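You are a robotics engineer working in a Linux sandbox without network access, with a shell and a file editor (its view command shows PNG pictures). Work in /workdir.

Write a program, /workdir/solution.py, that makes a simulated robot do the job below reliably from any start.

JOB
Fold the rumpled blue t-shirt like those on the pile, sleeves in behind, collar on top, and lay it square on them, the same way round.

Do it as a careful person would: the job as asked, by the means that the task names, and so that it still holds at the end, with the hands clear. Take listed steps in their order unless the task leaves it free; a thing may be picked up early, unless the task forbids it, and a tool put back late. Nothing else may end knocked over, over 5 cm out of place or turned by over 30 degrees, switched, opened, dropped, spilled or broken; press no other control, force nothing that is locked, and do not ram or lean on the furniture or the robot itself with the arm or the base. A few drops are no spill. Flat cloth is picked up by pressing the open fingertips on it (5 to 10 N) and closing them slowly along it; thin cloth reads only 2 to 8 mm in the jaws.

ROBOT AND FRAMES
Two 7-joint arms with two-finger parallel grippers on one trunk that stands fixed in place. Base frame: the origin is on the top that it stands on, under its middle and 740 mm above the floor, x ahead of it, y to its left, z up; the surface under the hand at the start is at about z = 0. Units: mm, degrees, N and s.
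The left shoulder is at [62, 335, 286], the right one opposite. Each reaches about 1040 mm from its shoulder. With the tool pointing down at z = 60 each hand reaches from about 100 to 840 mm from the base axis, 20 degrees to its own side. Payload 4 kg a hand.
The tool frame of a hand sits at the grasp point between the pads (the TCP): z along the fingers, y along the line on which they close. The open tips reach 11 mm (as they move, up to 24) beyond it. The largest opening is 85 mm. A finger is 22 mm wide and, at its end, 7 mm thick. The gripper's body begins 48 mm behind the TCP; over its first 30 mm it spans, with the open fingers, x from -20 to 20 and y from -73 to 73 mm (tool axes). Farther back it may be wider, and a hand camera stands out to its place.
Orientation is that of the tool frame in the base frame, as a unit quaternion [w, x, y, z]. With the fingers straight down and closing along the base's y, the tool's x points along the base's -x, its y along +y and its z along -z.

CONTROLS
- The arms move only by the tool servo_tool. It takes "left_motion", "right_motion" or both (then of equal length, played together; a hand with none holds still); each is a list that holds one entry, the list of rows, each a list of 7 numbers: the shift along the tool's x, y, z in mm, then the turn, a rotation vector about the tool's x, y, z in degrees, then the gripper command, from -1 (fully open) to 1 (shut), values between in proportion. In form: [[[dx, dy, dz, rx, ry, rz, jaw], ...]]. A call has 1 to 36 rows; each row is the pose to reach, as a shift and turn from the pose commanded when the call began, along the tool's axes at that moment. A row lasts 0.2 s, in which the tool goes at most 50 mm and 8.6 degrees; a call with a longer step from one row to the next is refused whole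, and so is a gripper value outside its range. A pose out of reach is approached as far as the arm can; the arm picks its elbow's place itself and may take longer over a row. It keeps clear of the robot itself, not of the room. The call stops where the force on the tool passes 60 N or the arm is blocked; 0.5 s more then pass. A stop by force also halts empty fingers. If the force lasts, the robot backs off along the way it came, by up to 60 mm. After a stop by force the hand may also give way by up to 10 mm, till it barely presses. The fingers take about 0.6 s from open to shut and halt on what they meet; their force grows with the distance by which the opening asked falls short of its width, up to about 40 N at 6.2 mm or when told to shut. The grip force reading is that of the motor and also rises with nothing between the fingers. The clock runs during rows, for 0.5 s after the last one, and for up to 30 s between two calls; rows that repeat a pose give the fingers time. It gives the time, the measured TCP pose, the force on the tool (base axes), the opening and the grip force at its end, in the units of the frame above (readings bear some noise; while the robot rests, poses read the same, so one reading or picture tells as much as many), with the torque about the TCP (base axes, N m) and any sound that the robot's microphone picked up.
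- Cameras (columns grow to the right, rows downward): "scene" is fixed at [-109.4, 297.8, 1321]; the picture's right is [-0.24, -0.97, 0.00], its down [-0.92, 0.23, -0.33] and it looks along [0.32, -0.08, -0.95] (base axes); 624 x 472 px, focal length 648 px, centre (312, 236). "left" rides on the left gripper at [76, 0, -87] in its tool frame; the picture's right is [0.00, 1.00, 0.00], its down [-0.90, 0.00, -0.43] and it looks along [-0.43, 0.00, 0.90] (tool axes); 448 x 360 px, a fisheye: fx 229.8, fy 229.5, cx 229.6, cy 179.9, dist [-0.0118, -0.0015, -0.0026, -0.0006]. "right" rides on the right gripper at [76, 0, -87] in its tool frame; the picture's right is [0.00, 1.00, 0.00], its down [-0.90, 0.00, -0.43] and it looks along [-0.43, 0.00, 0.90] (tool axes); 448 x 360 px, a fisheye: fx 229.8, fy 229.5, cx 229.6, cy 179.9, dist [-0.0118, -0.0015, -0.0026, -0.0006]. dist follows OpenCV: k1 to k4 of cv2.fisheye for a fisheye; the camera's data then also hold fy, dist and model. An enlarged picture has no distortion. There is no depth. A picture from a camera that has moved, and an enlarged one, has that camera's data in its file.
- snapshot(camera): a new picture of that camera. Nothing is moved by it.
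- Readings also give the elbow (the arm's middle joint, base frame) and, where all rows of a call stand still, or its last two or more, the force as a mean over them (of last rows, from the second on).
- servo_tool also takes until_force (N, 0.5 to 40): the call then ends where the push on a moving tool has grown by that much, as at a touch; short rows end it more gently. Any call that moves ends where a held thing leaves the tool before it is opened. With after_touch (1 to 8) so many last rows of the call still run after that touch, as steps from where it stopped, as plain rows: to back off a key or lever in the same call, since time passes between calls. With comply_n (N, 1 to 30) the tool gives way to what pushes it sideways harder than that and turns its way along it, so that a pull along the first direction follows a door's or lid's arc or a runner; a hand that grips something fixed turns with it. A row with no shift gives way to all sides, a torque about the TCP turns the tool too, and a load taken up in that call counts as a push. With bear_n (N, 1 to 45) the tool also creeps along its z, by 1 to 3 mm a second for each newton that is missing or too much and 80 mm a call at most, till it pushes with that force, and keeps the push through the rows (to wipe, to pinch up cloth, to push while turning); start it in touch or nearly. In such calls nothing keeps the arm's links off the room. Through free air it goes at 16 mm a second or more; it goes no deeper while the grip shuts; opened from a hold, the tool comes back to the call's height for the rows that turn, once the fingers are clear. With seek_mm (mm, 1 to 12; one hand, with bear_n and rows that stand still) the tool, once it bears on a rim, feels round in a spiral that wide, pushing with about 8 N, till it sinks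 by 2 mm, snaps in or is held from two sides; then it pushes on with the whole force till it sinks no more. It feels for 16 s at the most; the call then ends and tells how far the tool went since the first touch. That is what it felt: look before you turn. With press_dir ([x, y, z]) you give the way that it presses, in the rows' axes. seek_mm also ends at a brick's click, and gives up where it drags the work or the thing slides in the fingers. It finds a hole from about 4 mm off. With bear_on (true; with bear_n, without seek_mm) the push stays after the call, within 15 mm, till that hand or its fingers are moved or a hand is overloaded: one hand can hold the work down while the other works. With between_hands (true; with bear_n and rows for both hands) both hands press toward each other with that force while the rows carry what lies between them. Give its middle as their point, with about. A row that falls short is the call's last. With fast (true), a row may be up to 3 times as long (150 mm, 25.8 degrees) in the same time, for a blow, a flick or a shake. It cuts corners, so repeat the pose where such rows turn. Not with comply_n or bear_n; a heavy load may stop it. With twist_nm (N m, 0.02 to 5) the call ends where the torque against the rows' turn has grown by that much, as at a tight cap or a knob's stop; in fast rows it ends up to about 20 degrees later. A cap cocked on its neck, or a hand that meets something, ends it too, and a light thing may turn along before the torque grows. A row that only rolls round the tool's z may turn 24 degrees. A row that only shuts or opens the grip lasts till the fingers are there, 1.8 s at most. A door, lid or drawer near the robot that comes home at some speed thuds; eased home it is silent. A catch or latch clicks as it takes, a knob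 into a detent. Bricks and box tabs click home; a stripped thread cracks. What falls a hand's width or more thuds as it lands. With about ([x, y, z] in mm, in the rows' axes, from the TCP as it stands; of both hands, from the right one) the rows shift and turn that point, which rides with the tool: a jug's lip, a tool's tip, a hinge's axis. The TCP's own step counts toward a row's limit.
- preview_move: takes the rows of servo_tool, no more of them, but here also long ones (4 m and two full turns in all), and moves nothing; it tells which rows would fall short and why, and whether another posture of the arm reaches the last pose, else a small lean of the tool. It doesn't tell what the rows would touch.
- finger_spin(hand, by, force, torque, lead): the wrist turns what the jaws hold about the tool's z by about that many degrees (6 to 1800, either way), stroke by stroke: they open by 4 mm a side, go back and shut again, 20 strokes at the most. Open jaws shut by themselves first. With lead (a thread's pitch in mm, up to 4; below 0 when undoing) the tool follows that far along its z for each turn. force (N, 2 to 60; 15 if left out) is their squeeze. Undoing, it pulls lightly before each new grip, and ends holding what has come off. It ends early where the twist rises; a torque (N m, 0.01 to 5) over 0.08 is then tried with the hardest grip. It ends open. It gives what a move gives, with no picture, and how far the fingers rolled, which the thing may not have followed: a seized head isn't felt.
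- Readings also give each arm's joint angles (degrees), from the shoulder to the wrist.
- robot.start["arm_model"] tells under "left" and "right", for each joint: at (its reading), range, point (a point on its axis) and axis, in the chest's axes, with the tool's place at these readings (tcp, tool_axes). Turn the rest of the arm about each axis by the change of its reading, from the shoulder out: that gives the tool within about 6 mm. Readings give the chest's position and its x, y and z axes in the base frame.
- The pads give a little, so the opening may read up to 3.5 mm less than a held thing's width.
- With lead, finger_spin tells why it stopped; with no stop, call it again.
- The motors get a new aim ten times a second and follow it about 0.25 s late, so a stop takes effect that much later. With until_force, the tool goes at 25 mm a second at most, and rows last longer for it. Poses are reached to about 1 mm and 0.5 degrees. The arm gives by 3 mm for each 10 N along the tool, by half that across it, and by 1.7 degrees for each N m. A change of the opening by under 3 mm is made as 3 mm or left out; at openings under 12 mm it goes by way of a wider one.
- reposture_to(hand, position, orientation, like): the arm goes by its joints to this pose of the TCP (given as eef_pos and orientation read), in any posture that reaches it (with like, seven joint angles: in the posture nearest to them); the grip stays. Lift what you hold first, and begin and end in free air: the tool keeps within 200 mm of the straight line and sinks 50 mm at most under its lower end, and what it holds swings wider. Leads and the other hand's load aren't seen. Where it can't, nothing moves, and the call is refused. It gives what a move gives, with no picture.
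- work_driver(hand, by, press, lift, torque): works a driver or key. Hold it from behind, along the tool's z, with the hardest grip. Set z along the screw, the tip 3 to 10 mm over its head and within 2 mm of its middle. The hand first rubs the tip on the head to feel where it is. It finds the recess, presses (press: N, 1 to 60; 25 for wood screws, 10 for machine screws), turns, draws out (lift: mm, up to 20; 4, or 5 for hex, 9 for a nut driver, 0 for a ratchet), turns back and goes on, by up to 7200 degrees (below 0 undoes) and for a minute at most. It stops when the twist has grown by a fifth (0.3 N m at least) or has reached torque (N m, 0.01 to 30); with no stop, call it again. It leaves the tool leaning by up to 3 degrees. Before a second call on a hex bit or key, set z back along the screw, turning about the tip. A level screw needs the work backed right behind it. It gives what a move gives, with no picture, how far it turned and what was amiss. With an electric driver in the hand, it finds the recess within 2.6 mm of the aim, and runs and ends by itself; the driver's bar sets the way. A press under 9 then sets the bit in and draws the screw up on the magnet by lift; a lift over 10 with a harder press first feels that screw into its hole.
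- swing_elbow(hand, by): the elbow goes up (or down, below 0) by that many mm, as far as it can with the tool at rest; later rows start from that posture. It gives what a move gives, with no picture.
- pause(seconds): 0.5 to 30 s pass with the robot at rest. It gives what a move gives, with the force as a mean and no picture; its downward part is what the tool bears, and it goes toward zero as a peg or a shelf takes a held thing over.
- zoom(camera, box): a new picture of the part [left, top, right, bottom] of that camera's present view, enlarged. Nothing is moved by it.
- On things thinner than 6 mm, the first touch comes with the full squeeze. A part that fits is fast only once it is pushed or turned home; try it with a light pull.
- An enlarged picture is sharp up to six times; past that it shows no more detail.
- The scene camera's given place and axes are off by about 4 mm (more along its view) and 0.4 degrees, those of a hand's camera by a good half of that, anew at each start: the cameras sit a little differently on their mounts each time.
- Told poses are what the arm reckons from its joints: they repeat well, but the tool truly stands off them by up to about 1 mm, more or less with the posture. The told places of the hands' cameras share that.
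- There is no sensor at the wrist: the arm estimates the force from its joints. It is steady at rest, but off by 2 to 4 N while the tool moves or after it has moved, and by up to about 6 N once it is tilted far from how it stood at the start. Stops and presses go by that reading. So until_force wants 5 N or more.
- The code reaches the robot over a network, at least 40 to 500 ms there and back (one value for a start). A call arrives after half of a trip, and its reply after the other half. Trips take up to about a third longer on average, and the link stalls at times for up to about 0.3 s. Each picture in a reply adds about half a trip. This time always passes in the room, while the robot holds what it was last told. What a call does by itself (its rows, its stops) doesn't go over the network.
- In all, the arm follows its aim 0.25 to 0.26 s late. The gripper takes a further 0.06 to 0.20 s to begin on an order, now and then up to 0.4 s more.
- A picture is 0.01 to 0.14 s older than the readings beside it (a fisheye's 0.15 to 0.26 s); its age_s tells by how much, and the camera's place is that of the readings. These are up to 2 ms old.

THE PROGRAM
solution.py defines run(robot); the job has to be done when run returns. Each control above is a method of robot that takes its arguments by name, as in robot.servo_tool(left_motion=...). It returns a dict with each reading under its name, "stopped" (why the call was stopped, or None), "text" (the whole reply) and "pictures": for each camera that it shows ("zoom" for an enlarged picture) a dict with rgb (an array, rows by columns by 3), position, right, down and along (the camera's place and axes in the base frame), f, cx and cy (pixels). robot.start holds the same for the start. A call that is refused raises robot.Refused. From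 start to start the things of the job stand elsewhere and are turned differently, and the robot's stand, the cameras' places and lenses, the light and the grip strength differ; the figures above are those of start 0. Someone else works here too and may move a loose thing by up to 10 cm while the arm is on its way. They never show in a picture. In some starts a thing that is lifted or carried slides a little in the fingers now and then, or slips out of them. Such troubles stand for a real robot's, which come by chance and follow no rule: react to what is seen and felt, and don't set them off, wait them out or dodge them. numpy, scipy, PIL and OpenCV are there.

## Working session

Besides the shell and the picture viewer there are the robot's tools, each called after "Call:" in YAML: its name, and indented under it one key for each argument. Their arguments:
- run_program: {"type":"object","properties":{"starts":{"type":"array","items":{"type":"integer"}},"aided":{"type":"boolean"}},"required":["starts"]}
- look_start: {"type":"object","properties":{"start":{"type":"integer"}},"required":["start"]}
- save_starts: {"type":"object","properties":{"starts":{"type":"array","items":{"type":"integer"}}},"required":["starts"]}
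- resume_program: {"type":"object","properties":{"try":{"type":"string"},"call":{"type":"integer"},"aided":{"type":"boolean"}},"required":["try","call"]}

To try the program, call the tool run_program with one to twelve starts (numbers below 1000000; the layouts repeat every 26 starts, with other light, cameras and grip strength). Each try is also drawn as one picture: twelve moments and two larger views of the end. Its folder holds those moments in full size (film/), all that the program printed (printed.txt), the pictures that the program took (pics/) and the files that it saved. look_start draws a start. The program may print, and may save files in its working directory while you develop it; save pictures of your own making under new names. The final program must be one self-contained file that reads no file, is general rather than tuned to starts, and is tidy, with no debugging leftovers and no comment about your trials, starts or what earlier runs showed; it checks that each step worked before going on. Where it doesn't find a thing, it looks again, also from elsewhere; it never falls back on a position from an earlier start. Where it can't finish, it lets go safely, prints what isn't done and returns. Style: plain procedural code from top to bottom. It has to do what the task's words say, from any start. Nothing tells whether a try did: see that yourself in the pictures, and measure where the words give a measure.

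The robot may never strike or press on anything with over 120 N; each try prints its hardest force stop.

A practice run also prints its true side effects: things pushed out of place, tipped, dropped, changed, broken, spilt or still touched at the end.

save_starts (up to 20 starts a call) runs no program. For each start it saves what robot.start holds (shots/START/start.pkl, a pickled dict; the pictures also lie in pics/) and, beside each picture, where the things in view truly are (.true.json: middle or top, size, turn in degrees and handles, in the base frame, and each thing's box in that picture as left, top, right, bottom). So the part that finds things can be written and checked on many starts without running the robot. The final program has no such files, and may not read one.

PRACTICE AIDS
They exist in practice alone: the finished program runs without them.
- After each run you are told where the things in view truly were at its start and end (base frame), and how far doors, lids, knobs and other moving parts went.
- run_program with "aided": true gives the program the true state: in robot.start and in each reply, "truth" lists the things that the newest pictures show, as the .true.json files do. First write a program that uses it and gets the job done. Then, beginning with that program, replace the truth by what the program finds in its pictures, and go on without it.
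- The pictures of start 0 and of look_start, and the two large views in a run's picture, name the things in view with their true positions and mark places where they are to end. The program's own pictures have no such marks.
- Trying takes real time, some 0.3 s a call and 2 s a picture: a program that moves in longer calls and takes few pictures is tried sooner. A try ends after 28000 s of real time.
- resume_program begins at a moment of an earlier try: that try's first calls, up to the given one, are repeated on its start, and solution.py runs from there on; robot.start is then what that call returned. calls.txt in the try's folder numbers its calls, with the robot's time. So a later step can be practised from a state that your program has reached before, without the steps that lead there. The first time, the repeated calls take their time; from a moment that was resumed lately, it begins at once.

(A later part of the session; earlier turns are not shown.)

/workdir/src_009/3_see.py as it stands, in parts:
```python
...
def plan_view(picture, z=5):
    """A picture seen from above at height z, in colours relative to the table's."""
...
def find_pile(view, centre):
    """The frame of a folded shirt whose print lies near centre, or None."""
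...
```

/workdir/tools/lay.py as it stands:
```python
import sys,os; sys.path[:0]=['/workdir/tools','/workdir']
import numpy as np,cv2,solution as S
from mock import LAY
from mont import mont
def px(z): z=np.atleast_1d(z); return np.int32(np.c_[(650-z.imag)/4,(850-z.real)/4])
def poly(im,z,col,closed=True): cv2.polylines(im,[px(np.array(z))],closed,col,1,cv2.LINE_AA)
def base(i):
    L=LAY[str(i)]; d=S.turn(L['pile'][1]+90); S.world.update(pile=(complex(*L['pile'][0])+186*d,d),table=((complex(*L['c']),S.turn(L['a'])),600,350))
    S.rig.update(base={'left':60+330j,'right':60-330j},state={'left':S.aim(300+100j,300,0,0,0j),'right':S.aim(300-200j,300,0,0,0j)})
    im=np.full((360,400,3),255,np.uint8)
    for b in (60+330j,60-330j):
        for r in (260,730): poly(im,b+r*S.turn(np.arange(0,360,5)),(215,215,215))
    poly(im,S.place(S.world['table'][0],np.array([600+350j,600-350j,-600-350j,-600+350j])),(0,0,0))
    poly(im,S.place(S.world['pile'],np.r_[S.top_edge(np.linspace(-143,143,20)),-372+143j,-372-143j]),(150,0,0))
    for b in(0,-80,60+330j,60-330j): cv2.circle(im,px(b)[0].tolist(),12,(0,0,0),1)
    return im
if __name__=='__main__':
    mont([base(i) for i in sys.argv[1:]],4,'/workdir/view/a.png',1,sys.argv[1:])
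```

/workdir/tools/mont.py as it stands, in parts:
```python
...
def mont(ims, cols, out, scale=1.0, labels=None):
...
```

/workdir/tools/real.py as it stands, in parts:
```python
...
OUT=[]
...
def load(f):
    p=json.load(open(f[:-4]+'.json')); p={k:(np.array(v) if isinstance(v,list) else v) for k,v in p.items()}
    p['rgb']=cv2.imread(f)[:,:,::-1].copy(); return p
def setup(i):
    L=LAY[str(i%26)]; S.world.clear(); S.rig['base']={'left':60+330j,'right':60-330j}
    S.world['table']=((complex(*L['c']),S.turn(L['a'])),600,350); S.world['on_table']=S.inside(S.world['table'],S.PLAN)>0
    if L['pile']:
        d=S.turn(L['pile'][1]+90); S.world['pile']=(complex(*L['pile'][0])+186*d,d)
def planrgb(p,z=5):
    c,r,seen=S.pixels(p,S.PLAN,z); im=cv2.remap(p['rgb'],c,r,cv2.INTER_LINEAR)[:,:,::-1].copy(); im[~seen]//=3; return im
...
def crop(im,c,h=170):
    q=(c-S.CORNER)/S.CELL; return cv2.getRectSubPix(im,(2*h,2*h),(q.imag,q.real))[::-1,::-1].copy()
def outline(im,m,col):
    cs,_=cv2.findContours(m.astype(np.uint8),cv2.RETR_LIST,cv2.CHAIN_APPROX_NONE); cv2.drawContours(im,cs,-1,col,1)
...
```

View /workdir/view/a.png

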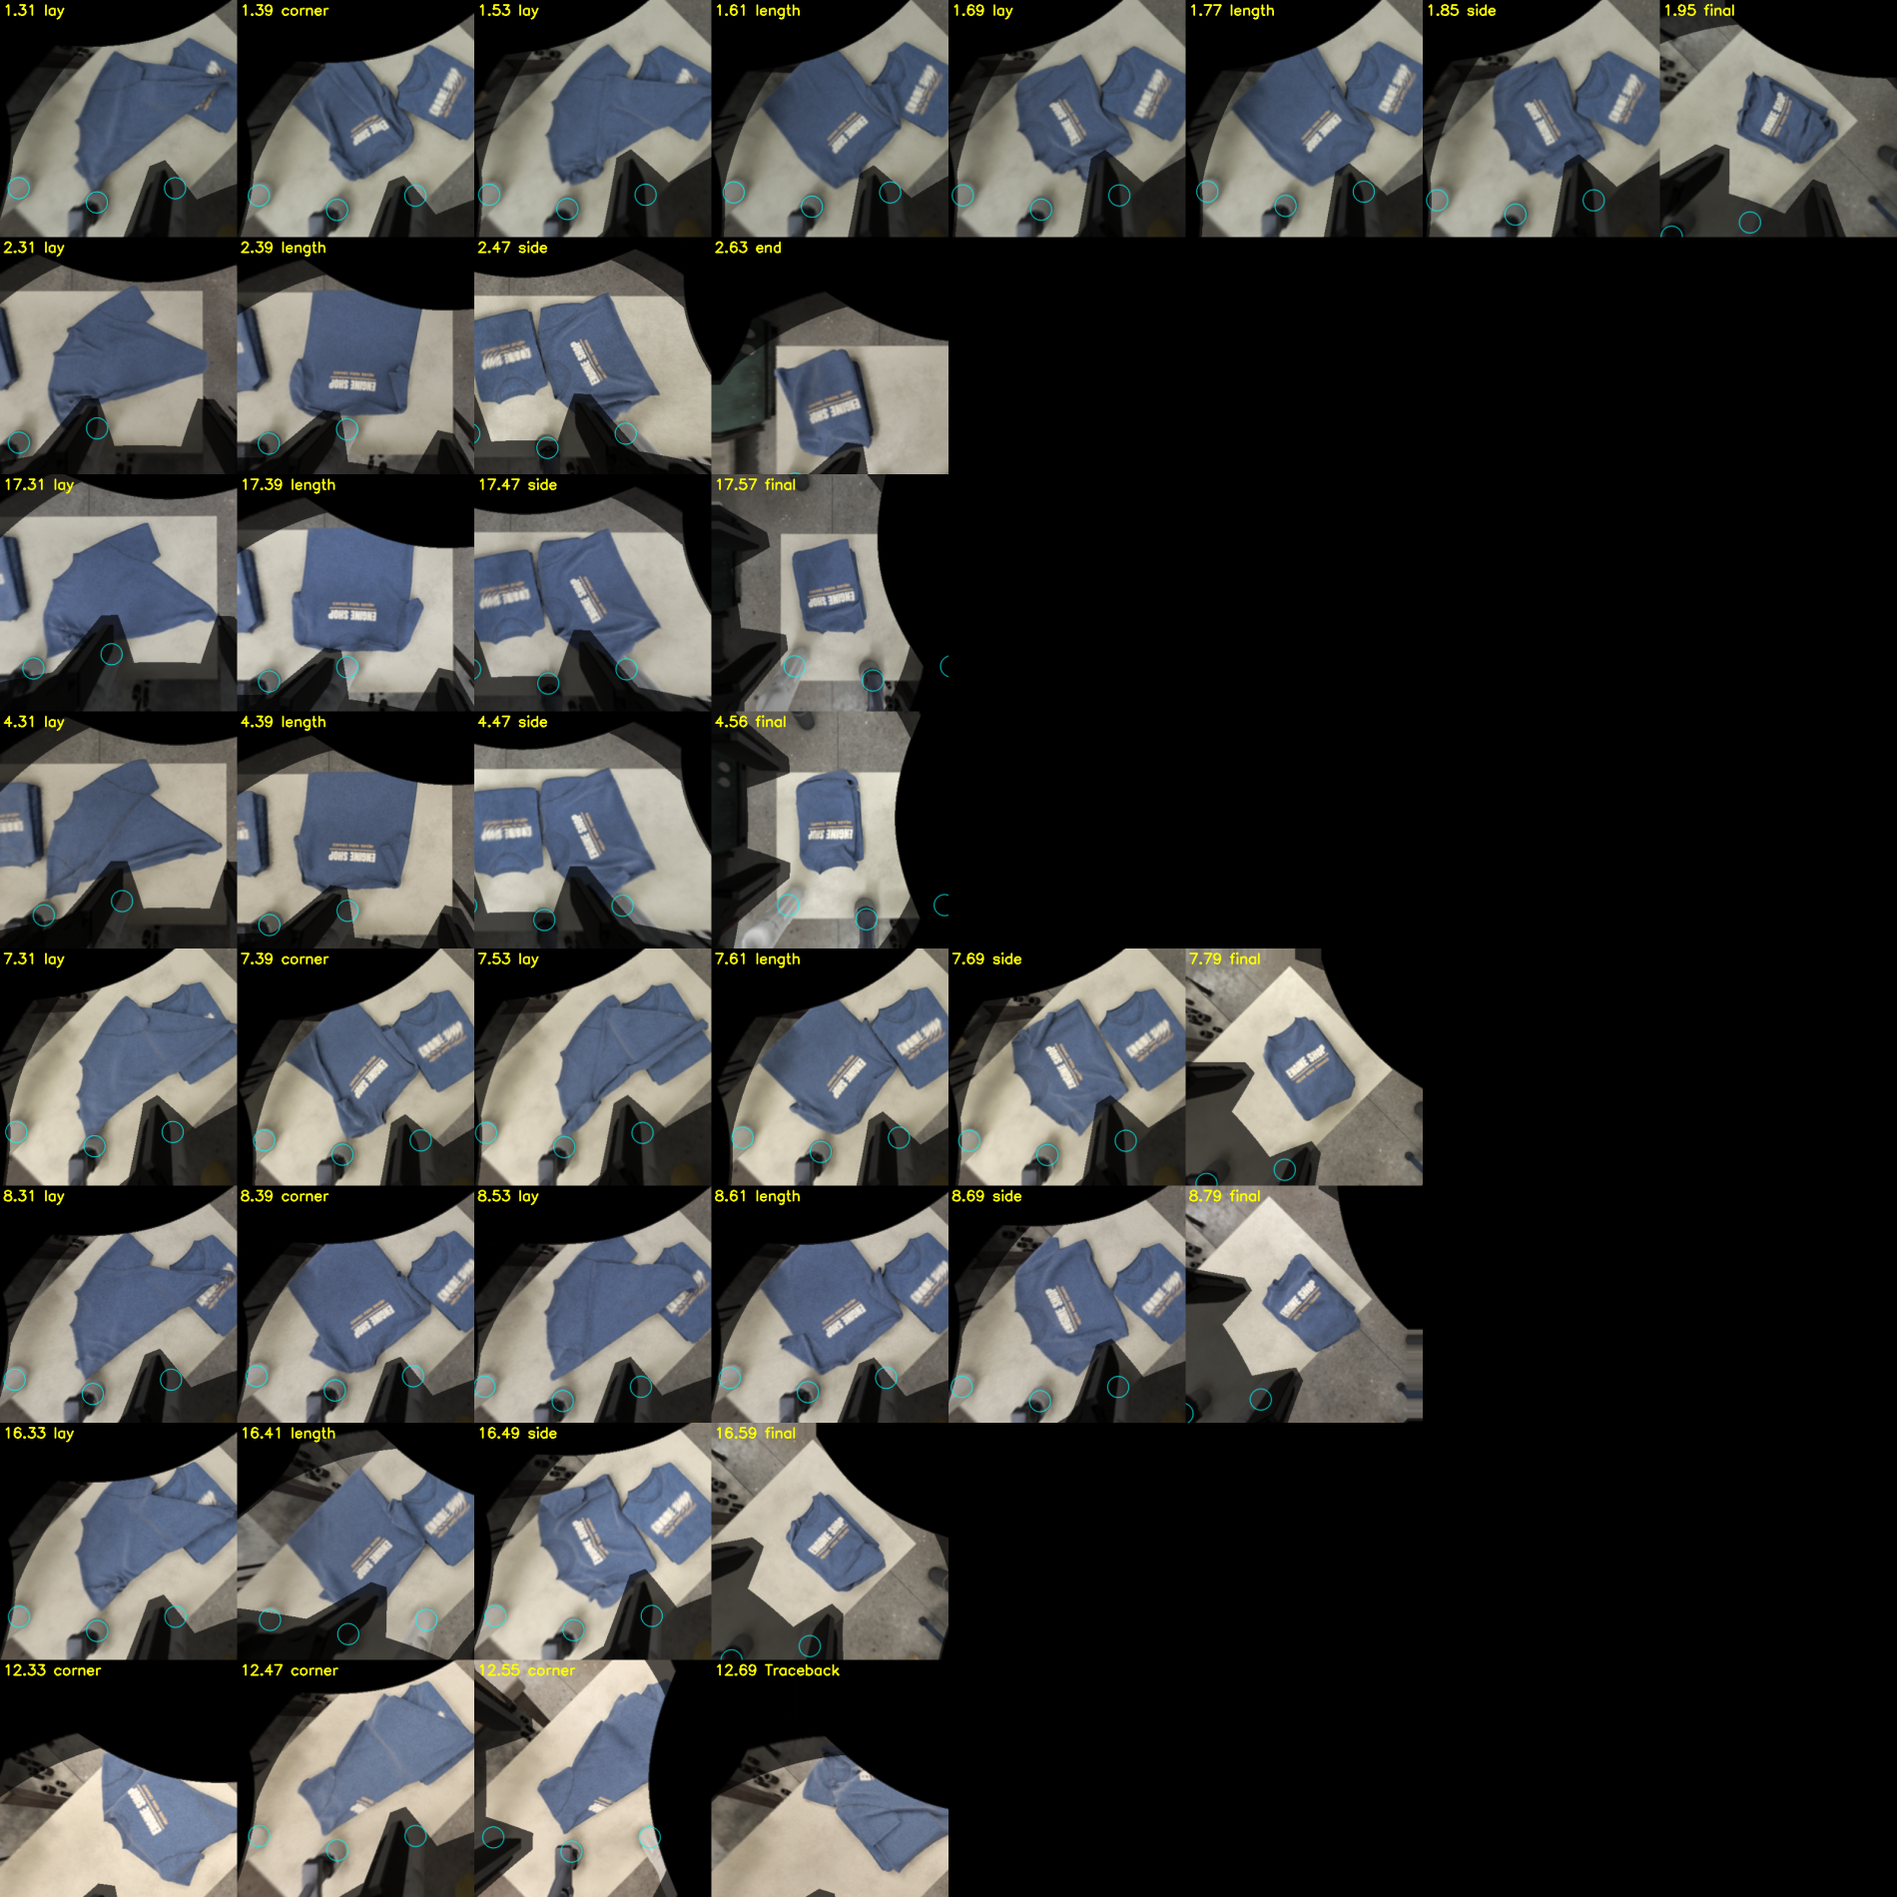

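```bash
cd /workdir; cat tools/mont.py; cat tools/looks.py; cat tools/plans.py; for i in 0 3 21; do ls runs/010_start$i/pics | grep png | tr '\n' ' '; echo; done
python3 - <<'E'
import sys; sys.path[:0]=['/workdir/tools']
from real import *
ims=[];lab=[]
for i,h in((0,'right'),(3,'right'),(21,'left'),(24,'left'),(9,'right'),(14,'right')):
    fs=sorted(glob.glob(f'runs/010_start{i}/pics/*_{h}.png'))
    for f in fs[3:5]:
        ims.append(cv2.imread(f)); lab.append(f'{i} {f[-14:]}')
mont(ims,4,'view/a.png',1,lab)
E
```

```text
import sys, numpy as np, cv2
def mont(ims, cols, out, scale=1.0, labels=None):
    ims=[cv2.imread(i) if isinstance(i,str) else i for i in ims]
    h=max(i.shape[0] for i in ims); w=max(i.shape[1] for i in ims)
    rows=(len(ims)+cols-1)//cols
    M=np.zeros((rows*h,cols*w,3),np.uint8)
    for k,i in enumerate(ims):
        i=i.copy()
        if labels: cv2.putText(i,str(labels[k]),(5,25),0,0.8,(0,255,255),2)
        M[k//cols*h:k//cols*h+i.shape[0],k%cols*w:k%cols*w+i.shape[1]]=i
    if scale!=1: M=cv2.resize(M,None,fx=scale,fy=scale,interpolation=cv2.INTER_AREA)
    cv2.imwrite(out,M)
if __name__=='__main__':
    import os
    mont(sys.argv[4:],int(sys.argv[2]),sys.argv[1],float(sys.argv[3]),[os.path.basename(a)[:-4] for a in sys.argv[4:]])
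# plan views of the pictures on which a yoke search was made: looks.py RUN which starts...
import sys; sys.path[:0]=['/workdir/tools']
from real import *
import re
def snaps(d):
    # (file, following log lines) for each hand picture
    L=open(d+'/log.txt').read().split('\n'); fs={c:sorted(glob.glob(d+f'/pics/*_{c}.png'))[1:] for c in('left','right','scene')}; k={c:0 for c in fs}; out=[]
    for j,l in enumerate(L):
        m=re.match(r'\s+\d+ snap (\w+)',l)
        if m:
            c=m.group(1); nxt=[x for x in L[j+1:j+3] if not x.startswith(' ')]
            if k[c]<len(fs[c]): out.append((fs[c][k[c]],c,nxt[0] if nxt else ''))
            k[c]+=1
    return out
def draw(f,i,half=200,z=5,c=None):
    setup(i); p=load(f); v=S.find_shirt(S.plan_view(p)); im=planrgb(p,z)
    for b in (0,60+330j,60-330j): line(im,b+45*S.turn(np.arange(0,360,20)),(255,255,0),True)
    return crop(im,c if c is not None else S.PLAN[v['shirt']].mean() if v['shirt'].any() else 300-200j,half)
if __name__=='__main__':
    ims=[];lab=[]
    for i in sys.argv[3:]:
        ys=[s for s in snaps(f'/workdir/runs/{sys.argv[1]}_start{i}') if s[2].startswith('yoke') and s[1]!='scene']
        for k in map(int,sys.argv[2].split(',')):
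            if k<len(ys): ims.append(draw(ys[k][0],int(i))); lab.append(f'{i}.{k}')
    mont(ims,4 if len(ims)<=12 else 6,'/workdir/view/a.png',1.0 if len(ims)<=12 else 0.75,lab)
import sys,os; sys.path[:0]=['/workdir/tools','/workdir']
from lay import *
import time
os.chdir('/tmp'); open('log.txt','w')
shirt=np.r_[S.top_edge(np.linspace(-204,204,30)),-189+349j,-289+292j,-279+242j,-660+245j,-660-245j,-279-242j,-289-292j,-189-349j]
dbl=np.where(shirt.real<-364,-364+1j*shirt.imag,shirt)
def arrows(im,f,g,a,b,col):
    for h in g: cv2.arrowedLine(im,px(S.place(f,g[h]+a))[0].tolist(),px(S.place(f,g[h]+b))[0].tolist(),(255,0,255) if h=='left' else (0,170,170),1,tipLength=.05)
ims=[];lab=[]
for i in sys.argv[1:]:
    t=time.time(); im=base(i); S.weigh_hands()
    r={h:S.plan_spread(350,h) for h in S.HANDS}; h=min(r,key=lambda h:r[h][0]); c,f,sd=r[h]
    sh=np.array([379j,-110+344j,-239+280j,-330+166j,-363+24j,-353-168j,-240-186j,-216-140j,-379j])
    poly(im,S.place(f,sh if sd*S.OUTWARD[h]>0 else sh.conj()),(0,0,255)); arrows(im,f,S.apart(350*sd),-S.SPREAD_RUN,0,0)
    ims.append(im); lab.append(f"{i} {h[0]} {r['left'][0]:.0f} {r['right'][0]:.0f}")
    for sg in (1,-1):
        im=base(i); g={'left':-60+165j*sg,'right':-60-165j*sg}; f,c=S.plan_flat(g); poly(im,S.place(f,shirt),(0,0,255)); arrows(im,f,g,-S.FLAT_RUN,0,0); ims.append(im); lab.append(f'{c:.0f}')
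    for sg in (1,-1):
        im=base(i); g={'left':195j*sg,'right':-195j*sg}; f,c=S.plan_doubled(g); poly(im,S.place(f,dbl),(0,0,255)); arrows(im,f,g,110,-339,0); o=S.side_options(f); k=min(o,key=o.get)
        for hh,p in S.side_grips(*k).items():
            for ff in (f,S.world['pile']): cv2.circle(im,px(S.place(ff,p))[0].tolist(),4,(255,0,255) if hh=='left' else (0,170,170),-1)
        ims.append(im); lab.append(f'{c:.0f} {o[k]:.0f}')
    print(i,round(time.time()-t,1))
mont(ims,5,'/workdir/view/a.png',0.95,lab)
000_left.png 000_right.png 000_scene.png 006_left.png 007_right.png 009_left.png 011_right.png 013_left.png 014_right.png 017_right.png 019_right.png 022_left.png 023_right.png 025_right.png 028_right.png 030_right.png 032_right.png 
000_left.png 000_right.png 000_scene.png 006_left.png 007_right.png 009_left.png 010_right.png 013_left.png 014_right.png 016_left.png 017_right.png 
000_left.png 000_right.png 000_scene.png 006_left.png 007_right.png 009_left.png 010_right.png 013_left.png 014_right.png 016_left.png 017_right.png 
```

View /workdir/view/a.png

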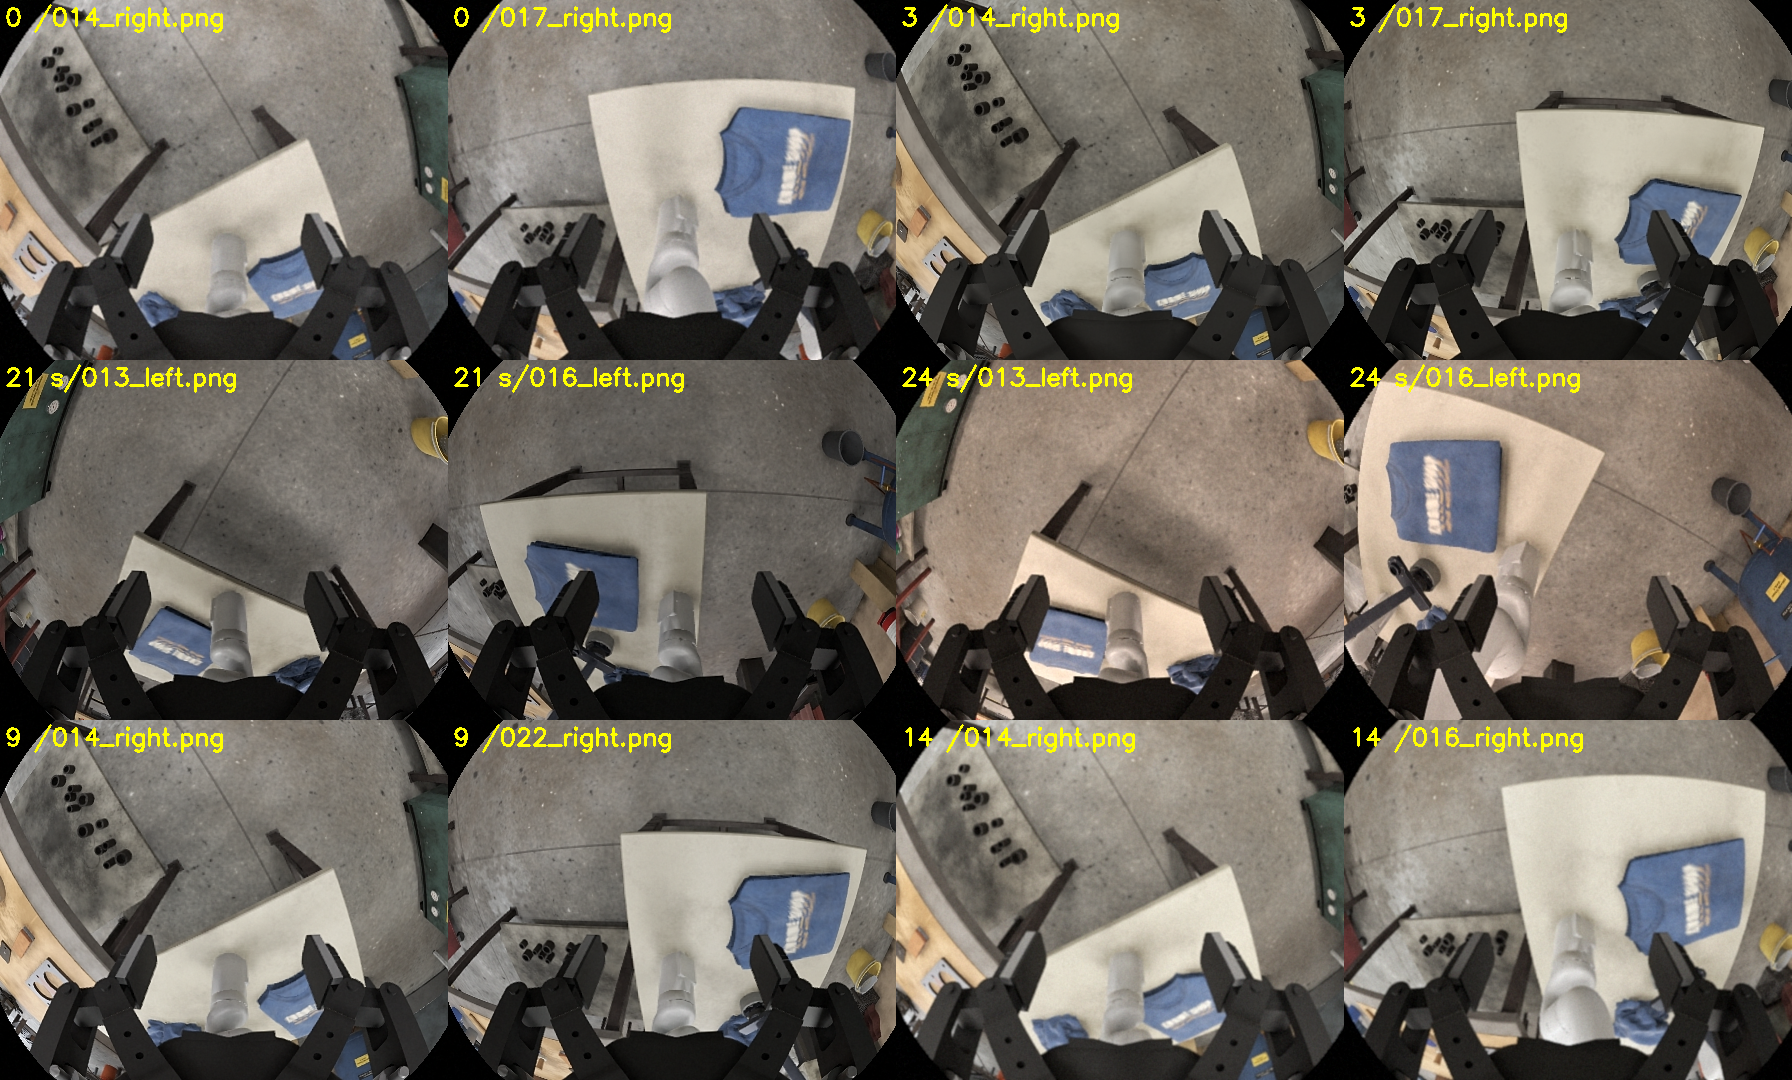

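```bash
cd /workdir; grep -v "^Trace" runs/010_start0/log.txt | cut -c1-130 | head -60
python3 - <<'E'
import sys; sys.path[:0]=['/workdir/tools']
from real import *
ims=[];lab=[]
for i,f in((0,'017_right'),(0,'019_right'),(0,'025_right'),(3,'017_right'),(21,'016_left'),(24,'016_left'),(9,'022_right'),(14,'016_right')):
    p=load(f'runs/010_start{i}/pics/{f}.png'); setup(i); v=S.plan_view(p,34); im=planrgb(p,34)
    outline(im,v['cloth'],(0,255,0)); outline(im,v['print'],(0,0,255))
    c=-220-200j if i not in(21,24) else -200+200j
    m=(abs(S.PLAN-c)<120)&v['seen']
    print(i,f,np.percentile(v['red'][m],[10,50,80,90,97]).round(2),np.percentile(v['blue'][m],[10,50,80,90,97]).round(2),v['print'][m].sum())
    OUT.clear(); print(S.find_pile(v,c),OUT)
    ims.append(cv2.resize(crop(im,c,110),None,fx=2,fy=2)); lab.append(f'{i} {f}')
mont(ims,4,'view/a.png',1,lab)
E
```

```text
  1 t 8.4 real 8  l[354,500,424] f[0,0,1] o85.1 J[-30,4,0,81,0,95,0] r[376,18,353] f[0,0,0] o85.1 J[48,22,1,71,0,87,132]
  2 t 16.1 real 16  l[354,500,424] f[0,0,2] o85.1 J[-30,4,0,81,0,95,0] r[354,-500,424] f[1,1,-1] o85.1 J[-25,4,6,82,-1,95,1]
  3 t 17.5 real 18  l[389,520,423] f[0,1,0] o85.1 J[-30,9,1,75,0,96,0] r[389,-520,424] f[-1,1,-1] o85.1 J[-29,9,1,75,0,96,0]
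  4 snap left
  5 snap right
  6 t 20.8 real 25  l[427,232,424] f[-1,1,0] o85.1 J[0,10,-19,74,3,96,-3] r[427,-231,423] f[1,-1,-1] o85.1 J[0,10,-19,74,4,96,-4]
  7 snap left
  8 snap right
  9 t 24.6 real 31  l[158,697,424] f[-1,2,0] o85.1 J[-55,9,25,76,-4,96,5] r[158,-696,426] f[1,0,0] o85.1 J[-55,9,25,76,-4,96,4]
  10 snap left
  11 snap right
table [117,-32]@45.0 (np.float64(625.0), np.float64(350.0))
  12 t 27.9 real 37  l[354,500,424] f[0,2,0] o85.1 J[-27,3,3,82,0,95,0] r[-139,-496,426] f[1,-1,-1] o85.1 J[-83,-14,43,93,9,96,-14
  13 snap right
  14 t 29.7 real 41  l[354,500,424] f[0,2,-1] o85.1 J[-27,3,3,82,0,95,0] r[-139,-496,426] f[1,-1,-1] o85.1 J[-83,-13,43,93,9,96,-1
  15 snap right
  16 t 33.1 real 45  l[-209,599,424] f[0,1,0] o85.1 J[-95,11,52,76,-9,97,10] r[-208,-598,427] f[2,2,0] o85.1 J[-91,12,58,76,-10,97
  17 snap left
  18 snap right
table [131,-18]@45.0 (np.float64(605.0), np.float64(350.0))
  19 t 37.0 real 53  l[354,500,424] f[-1,1,-1] o85.1 J[-27,4,4,81,0,95,1] r[-139,-496,426] f[0,-1,0] o85.1 J[-81,-14,44,93,10,97,-
  20 snap right
  21 t 38.8 real 56  l[354,500,424] f[-1,1,-1] o85.1 J[-27,4,4,81,0,95,1] r[-139,-496,426] f[0,-1,0] o85.1 J[-81,-14,44,93,10,97,-
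  22 snap right
  23 t 40.9 real 60  l[355,500,423] f[-1,2,0] o85.1 J[-27,4,4,81,0,95,1] r[-235,-499,426] f[1,0,-1] o85.1 J[-88,4,70,83,-4,95,7]
  24 snap right
  25 t 42.7 real 63  l[355,500,424] f[-1,2,-1] o85.1 J[-27,4,4,81,0,95,1] r[-235,-499,426] f[1,0,-1] o85.1 J[-88,4,69,83,-4,95,7]
  26 snap right
  File "solution.py", line 1093, in run
    job()
    ~~~^^
  File "solution.py", line 1103, in job
    survey()
    ~~~~~~^^
  File "solution.py", line 649, in survey
    raise RuntimeError("I can't find the pile")
RuntimeError: I can't find the pile

0 017_right [0.4  0.46 0.78 1.01 1.11] [0.7  0.79 0.87 1.07 1.14] 5
None []
0 019_right [0.4  0.47 0.78 1.01 1.11] [0.7  0.8  0.87 1.07 1.14] 7
None []
0 025_right [0.4  0.47 0.78 1.01 1.11] [0.7  0.8  0.87 1.07 1.14] 5
None []
3 017_right [0.44 0.49 0.69 0.88 1.1 ] [0.63 0.79 0.84 0.98 1.15] 0
None []
21 016_left [0.37 0.43 0.47 0.5  0.91] [0.64 0.76 0.79 0.82 1.04] 0
None []
24 016_left [0.44 0.5  0.83 1.06 1.16] [0.76 0.81 0.89 1.14 1.22] 2280
(np.complex128(-282.76531511351794+38.002100935217214j), np.complex128(-0.4817536741017157-0.8763066800438634j)) ['pile [-195,197]@-118.8 miss 5.2 0.16']
9 022_right [0.43 0.55 0.87 1.04 1.1 ] [0.73 0.81 0.99 1.1  1.15] 1
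None []
14 016_right [0.41 0.47 0.75 0.99 1.08] [0.67 0.77 0.85 1.04 1.11] 1914
(np.complex128(-63.44074698542704-282.1851094965306j), np.complex128(0.8090169943749473-0.5877852522924734j)) ['pile [-211,-175]@-36.0 miss 4.7 0.19']
```

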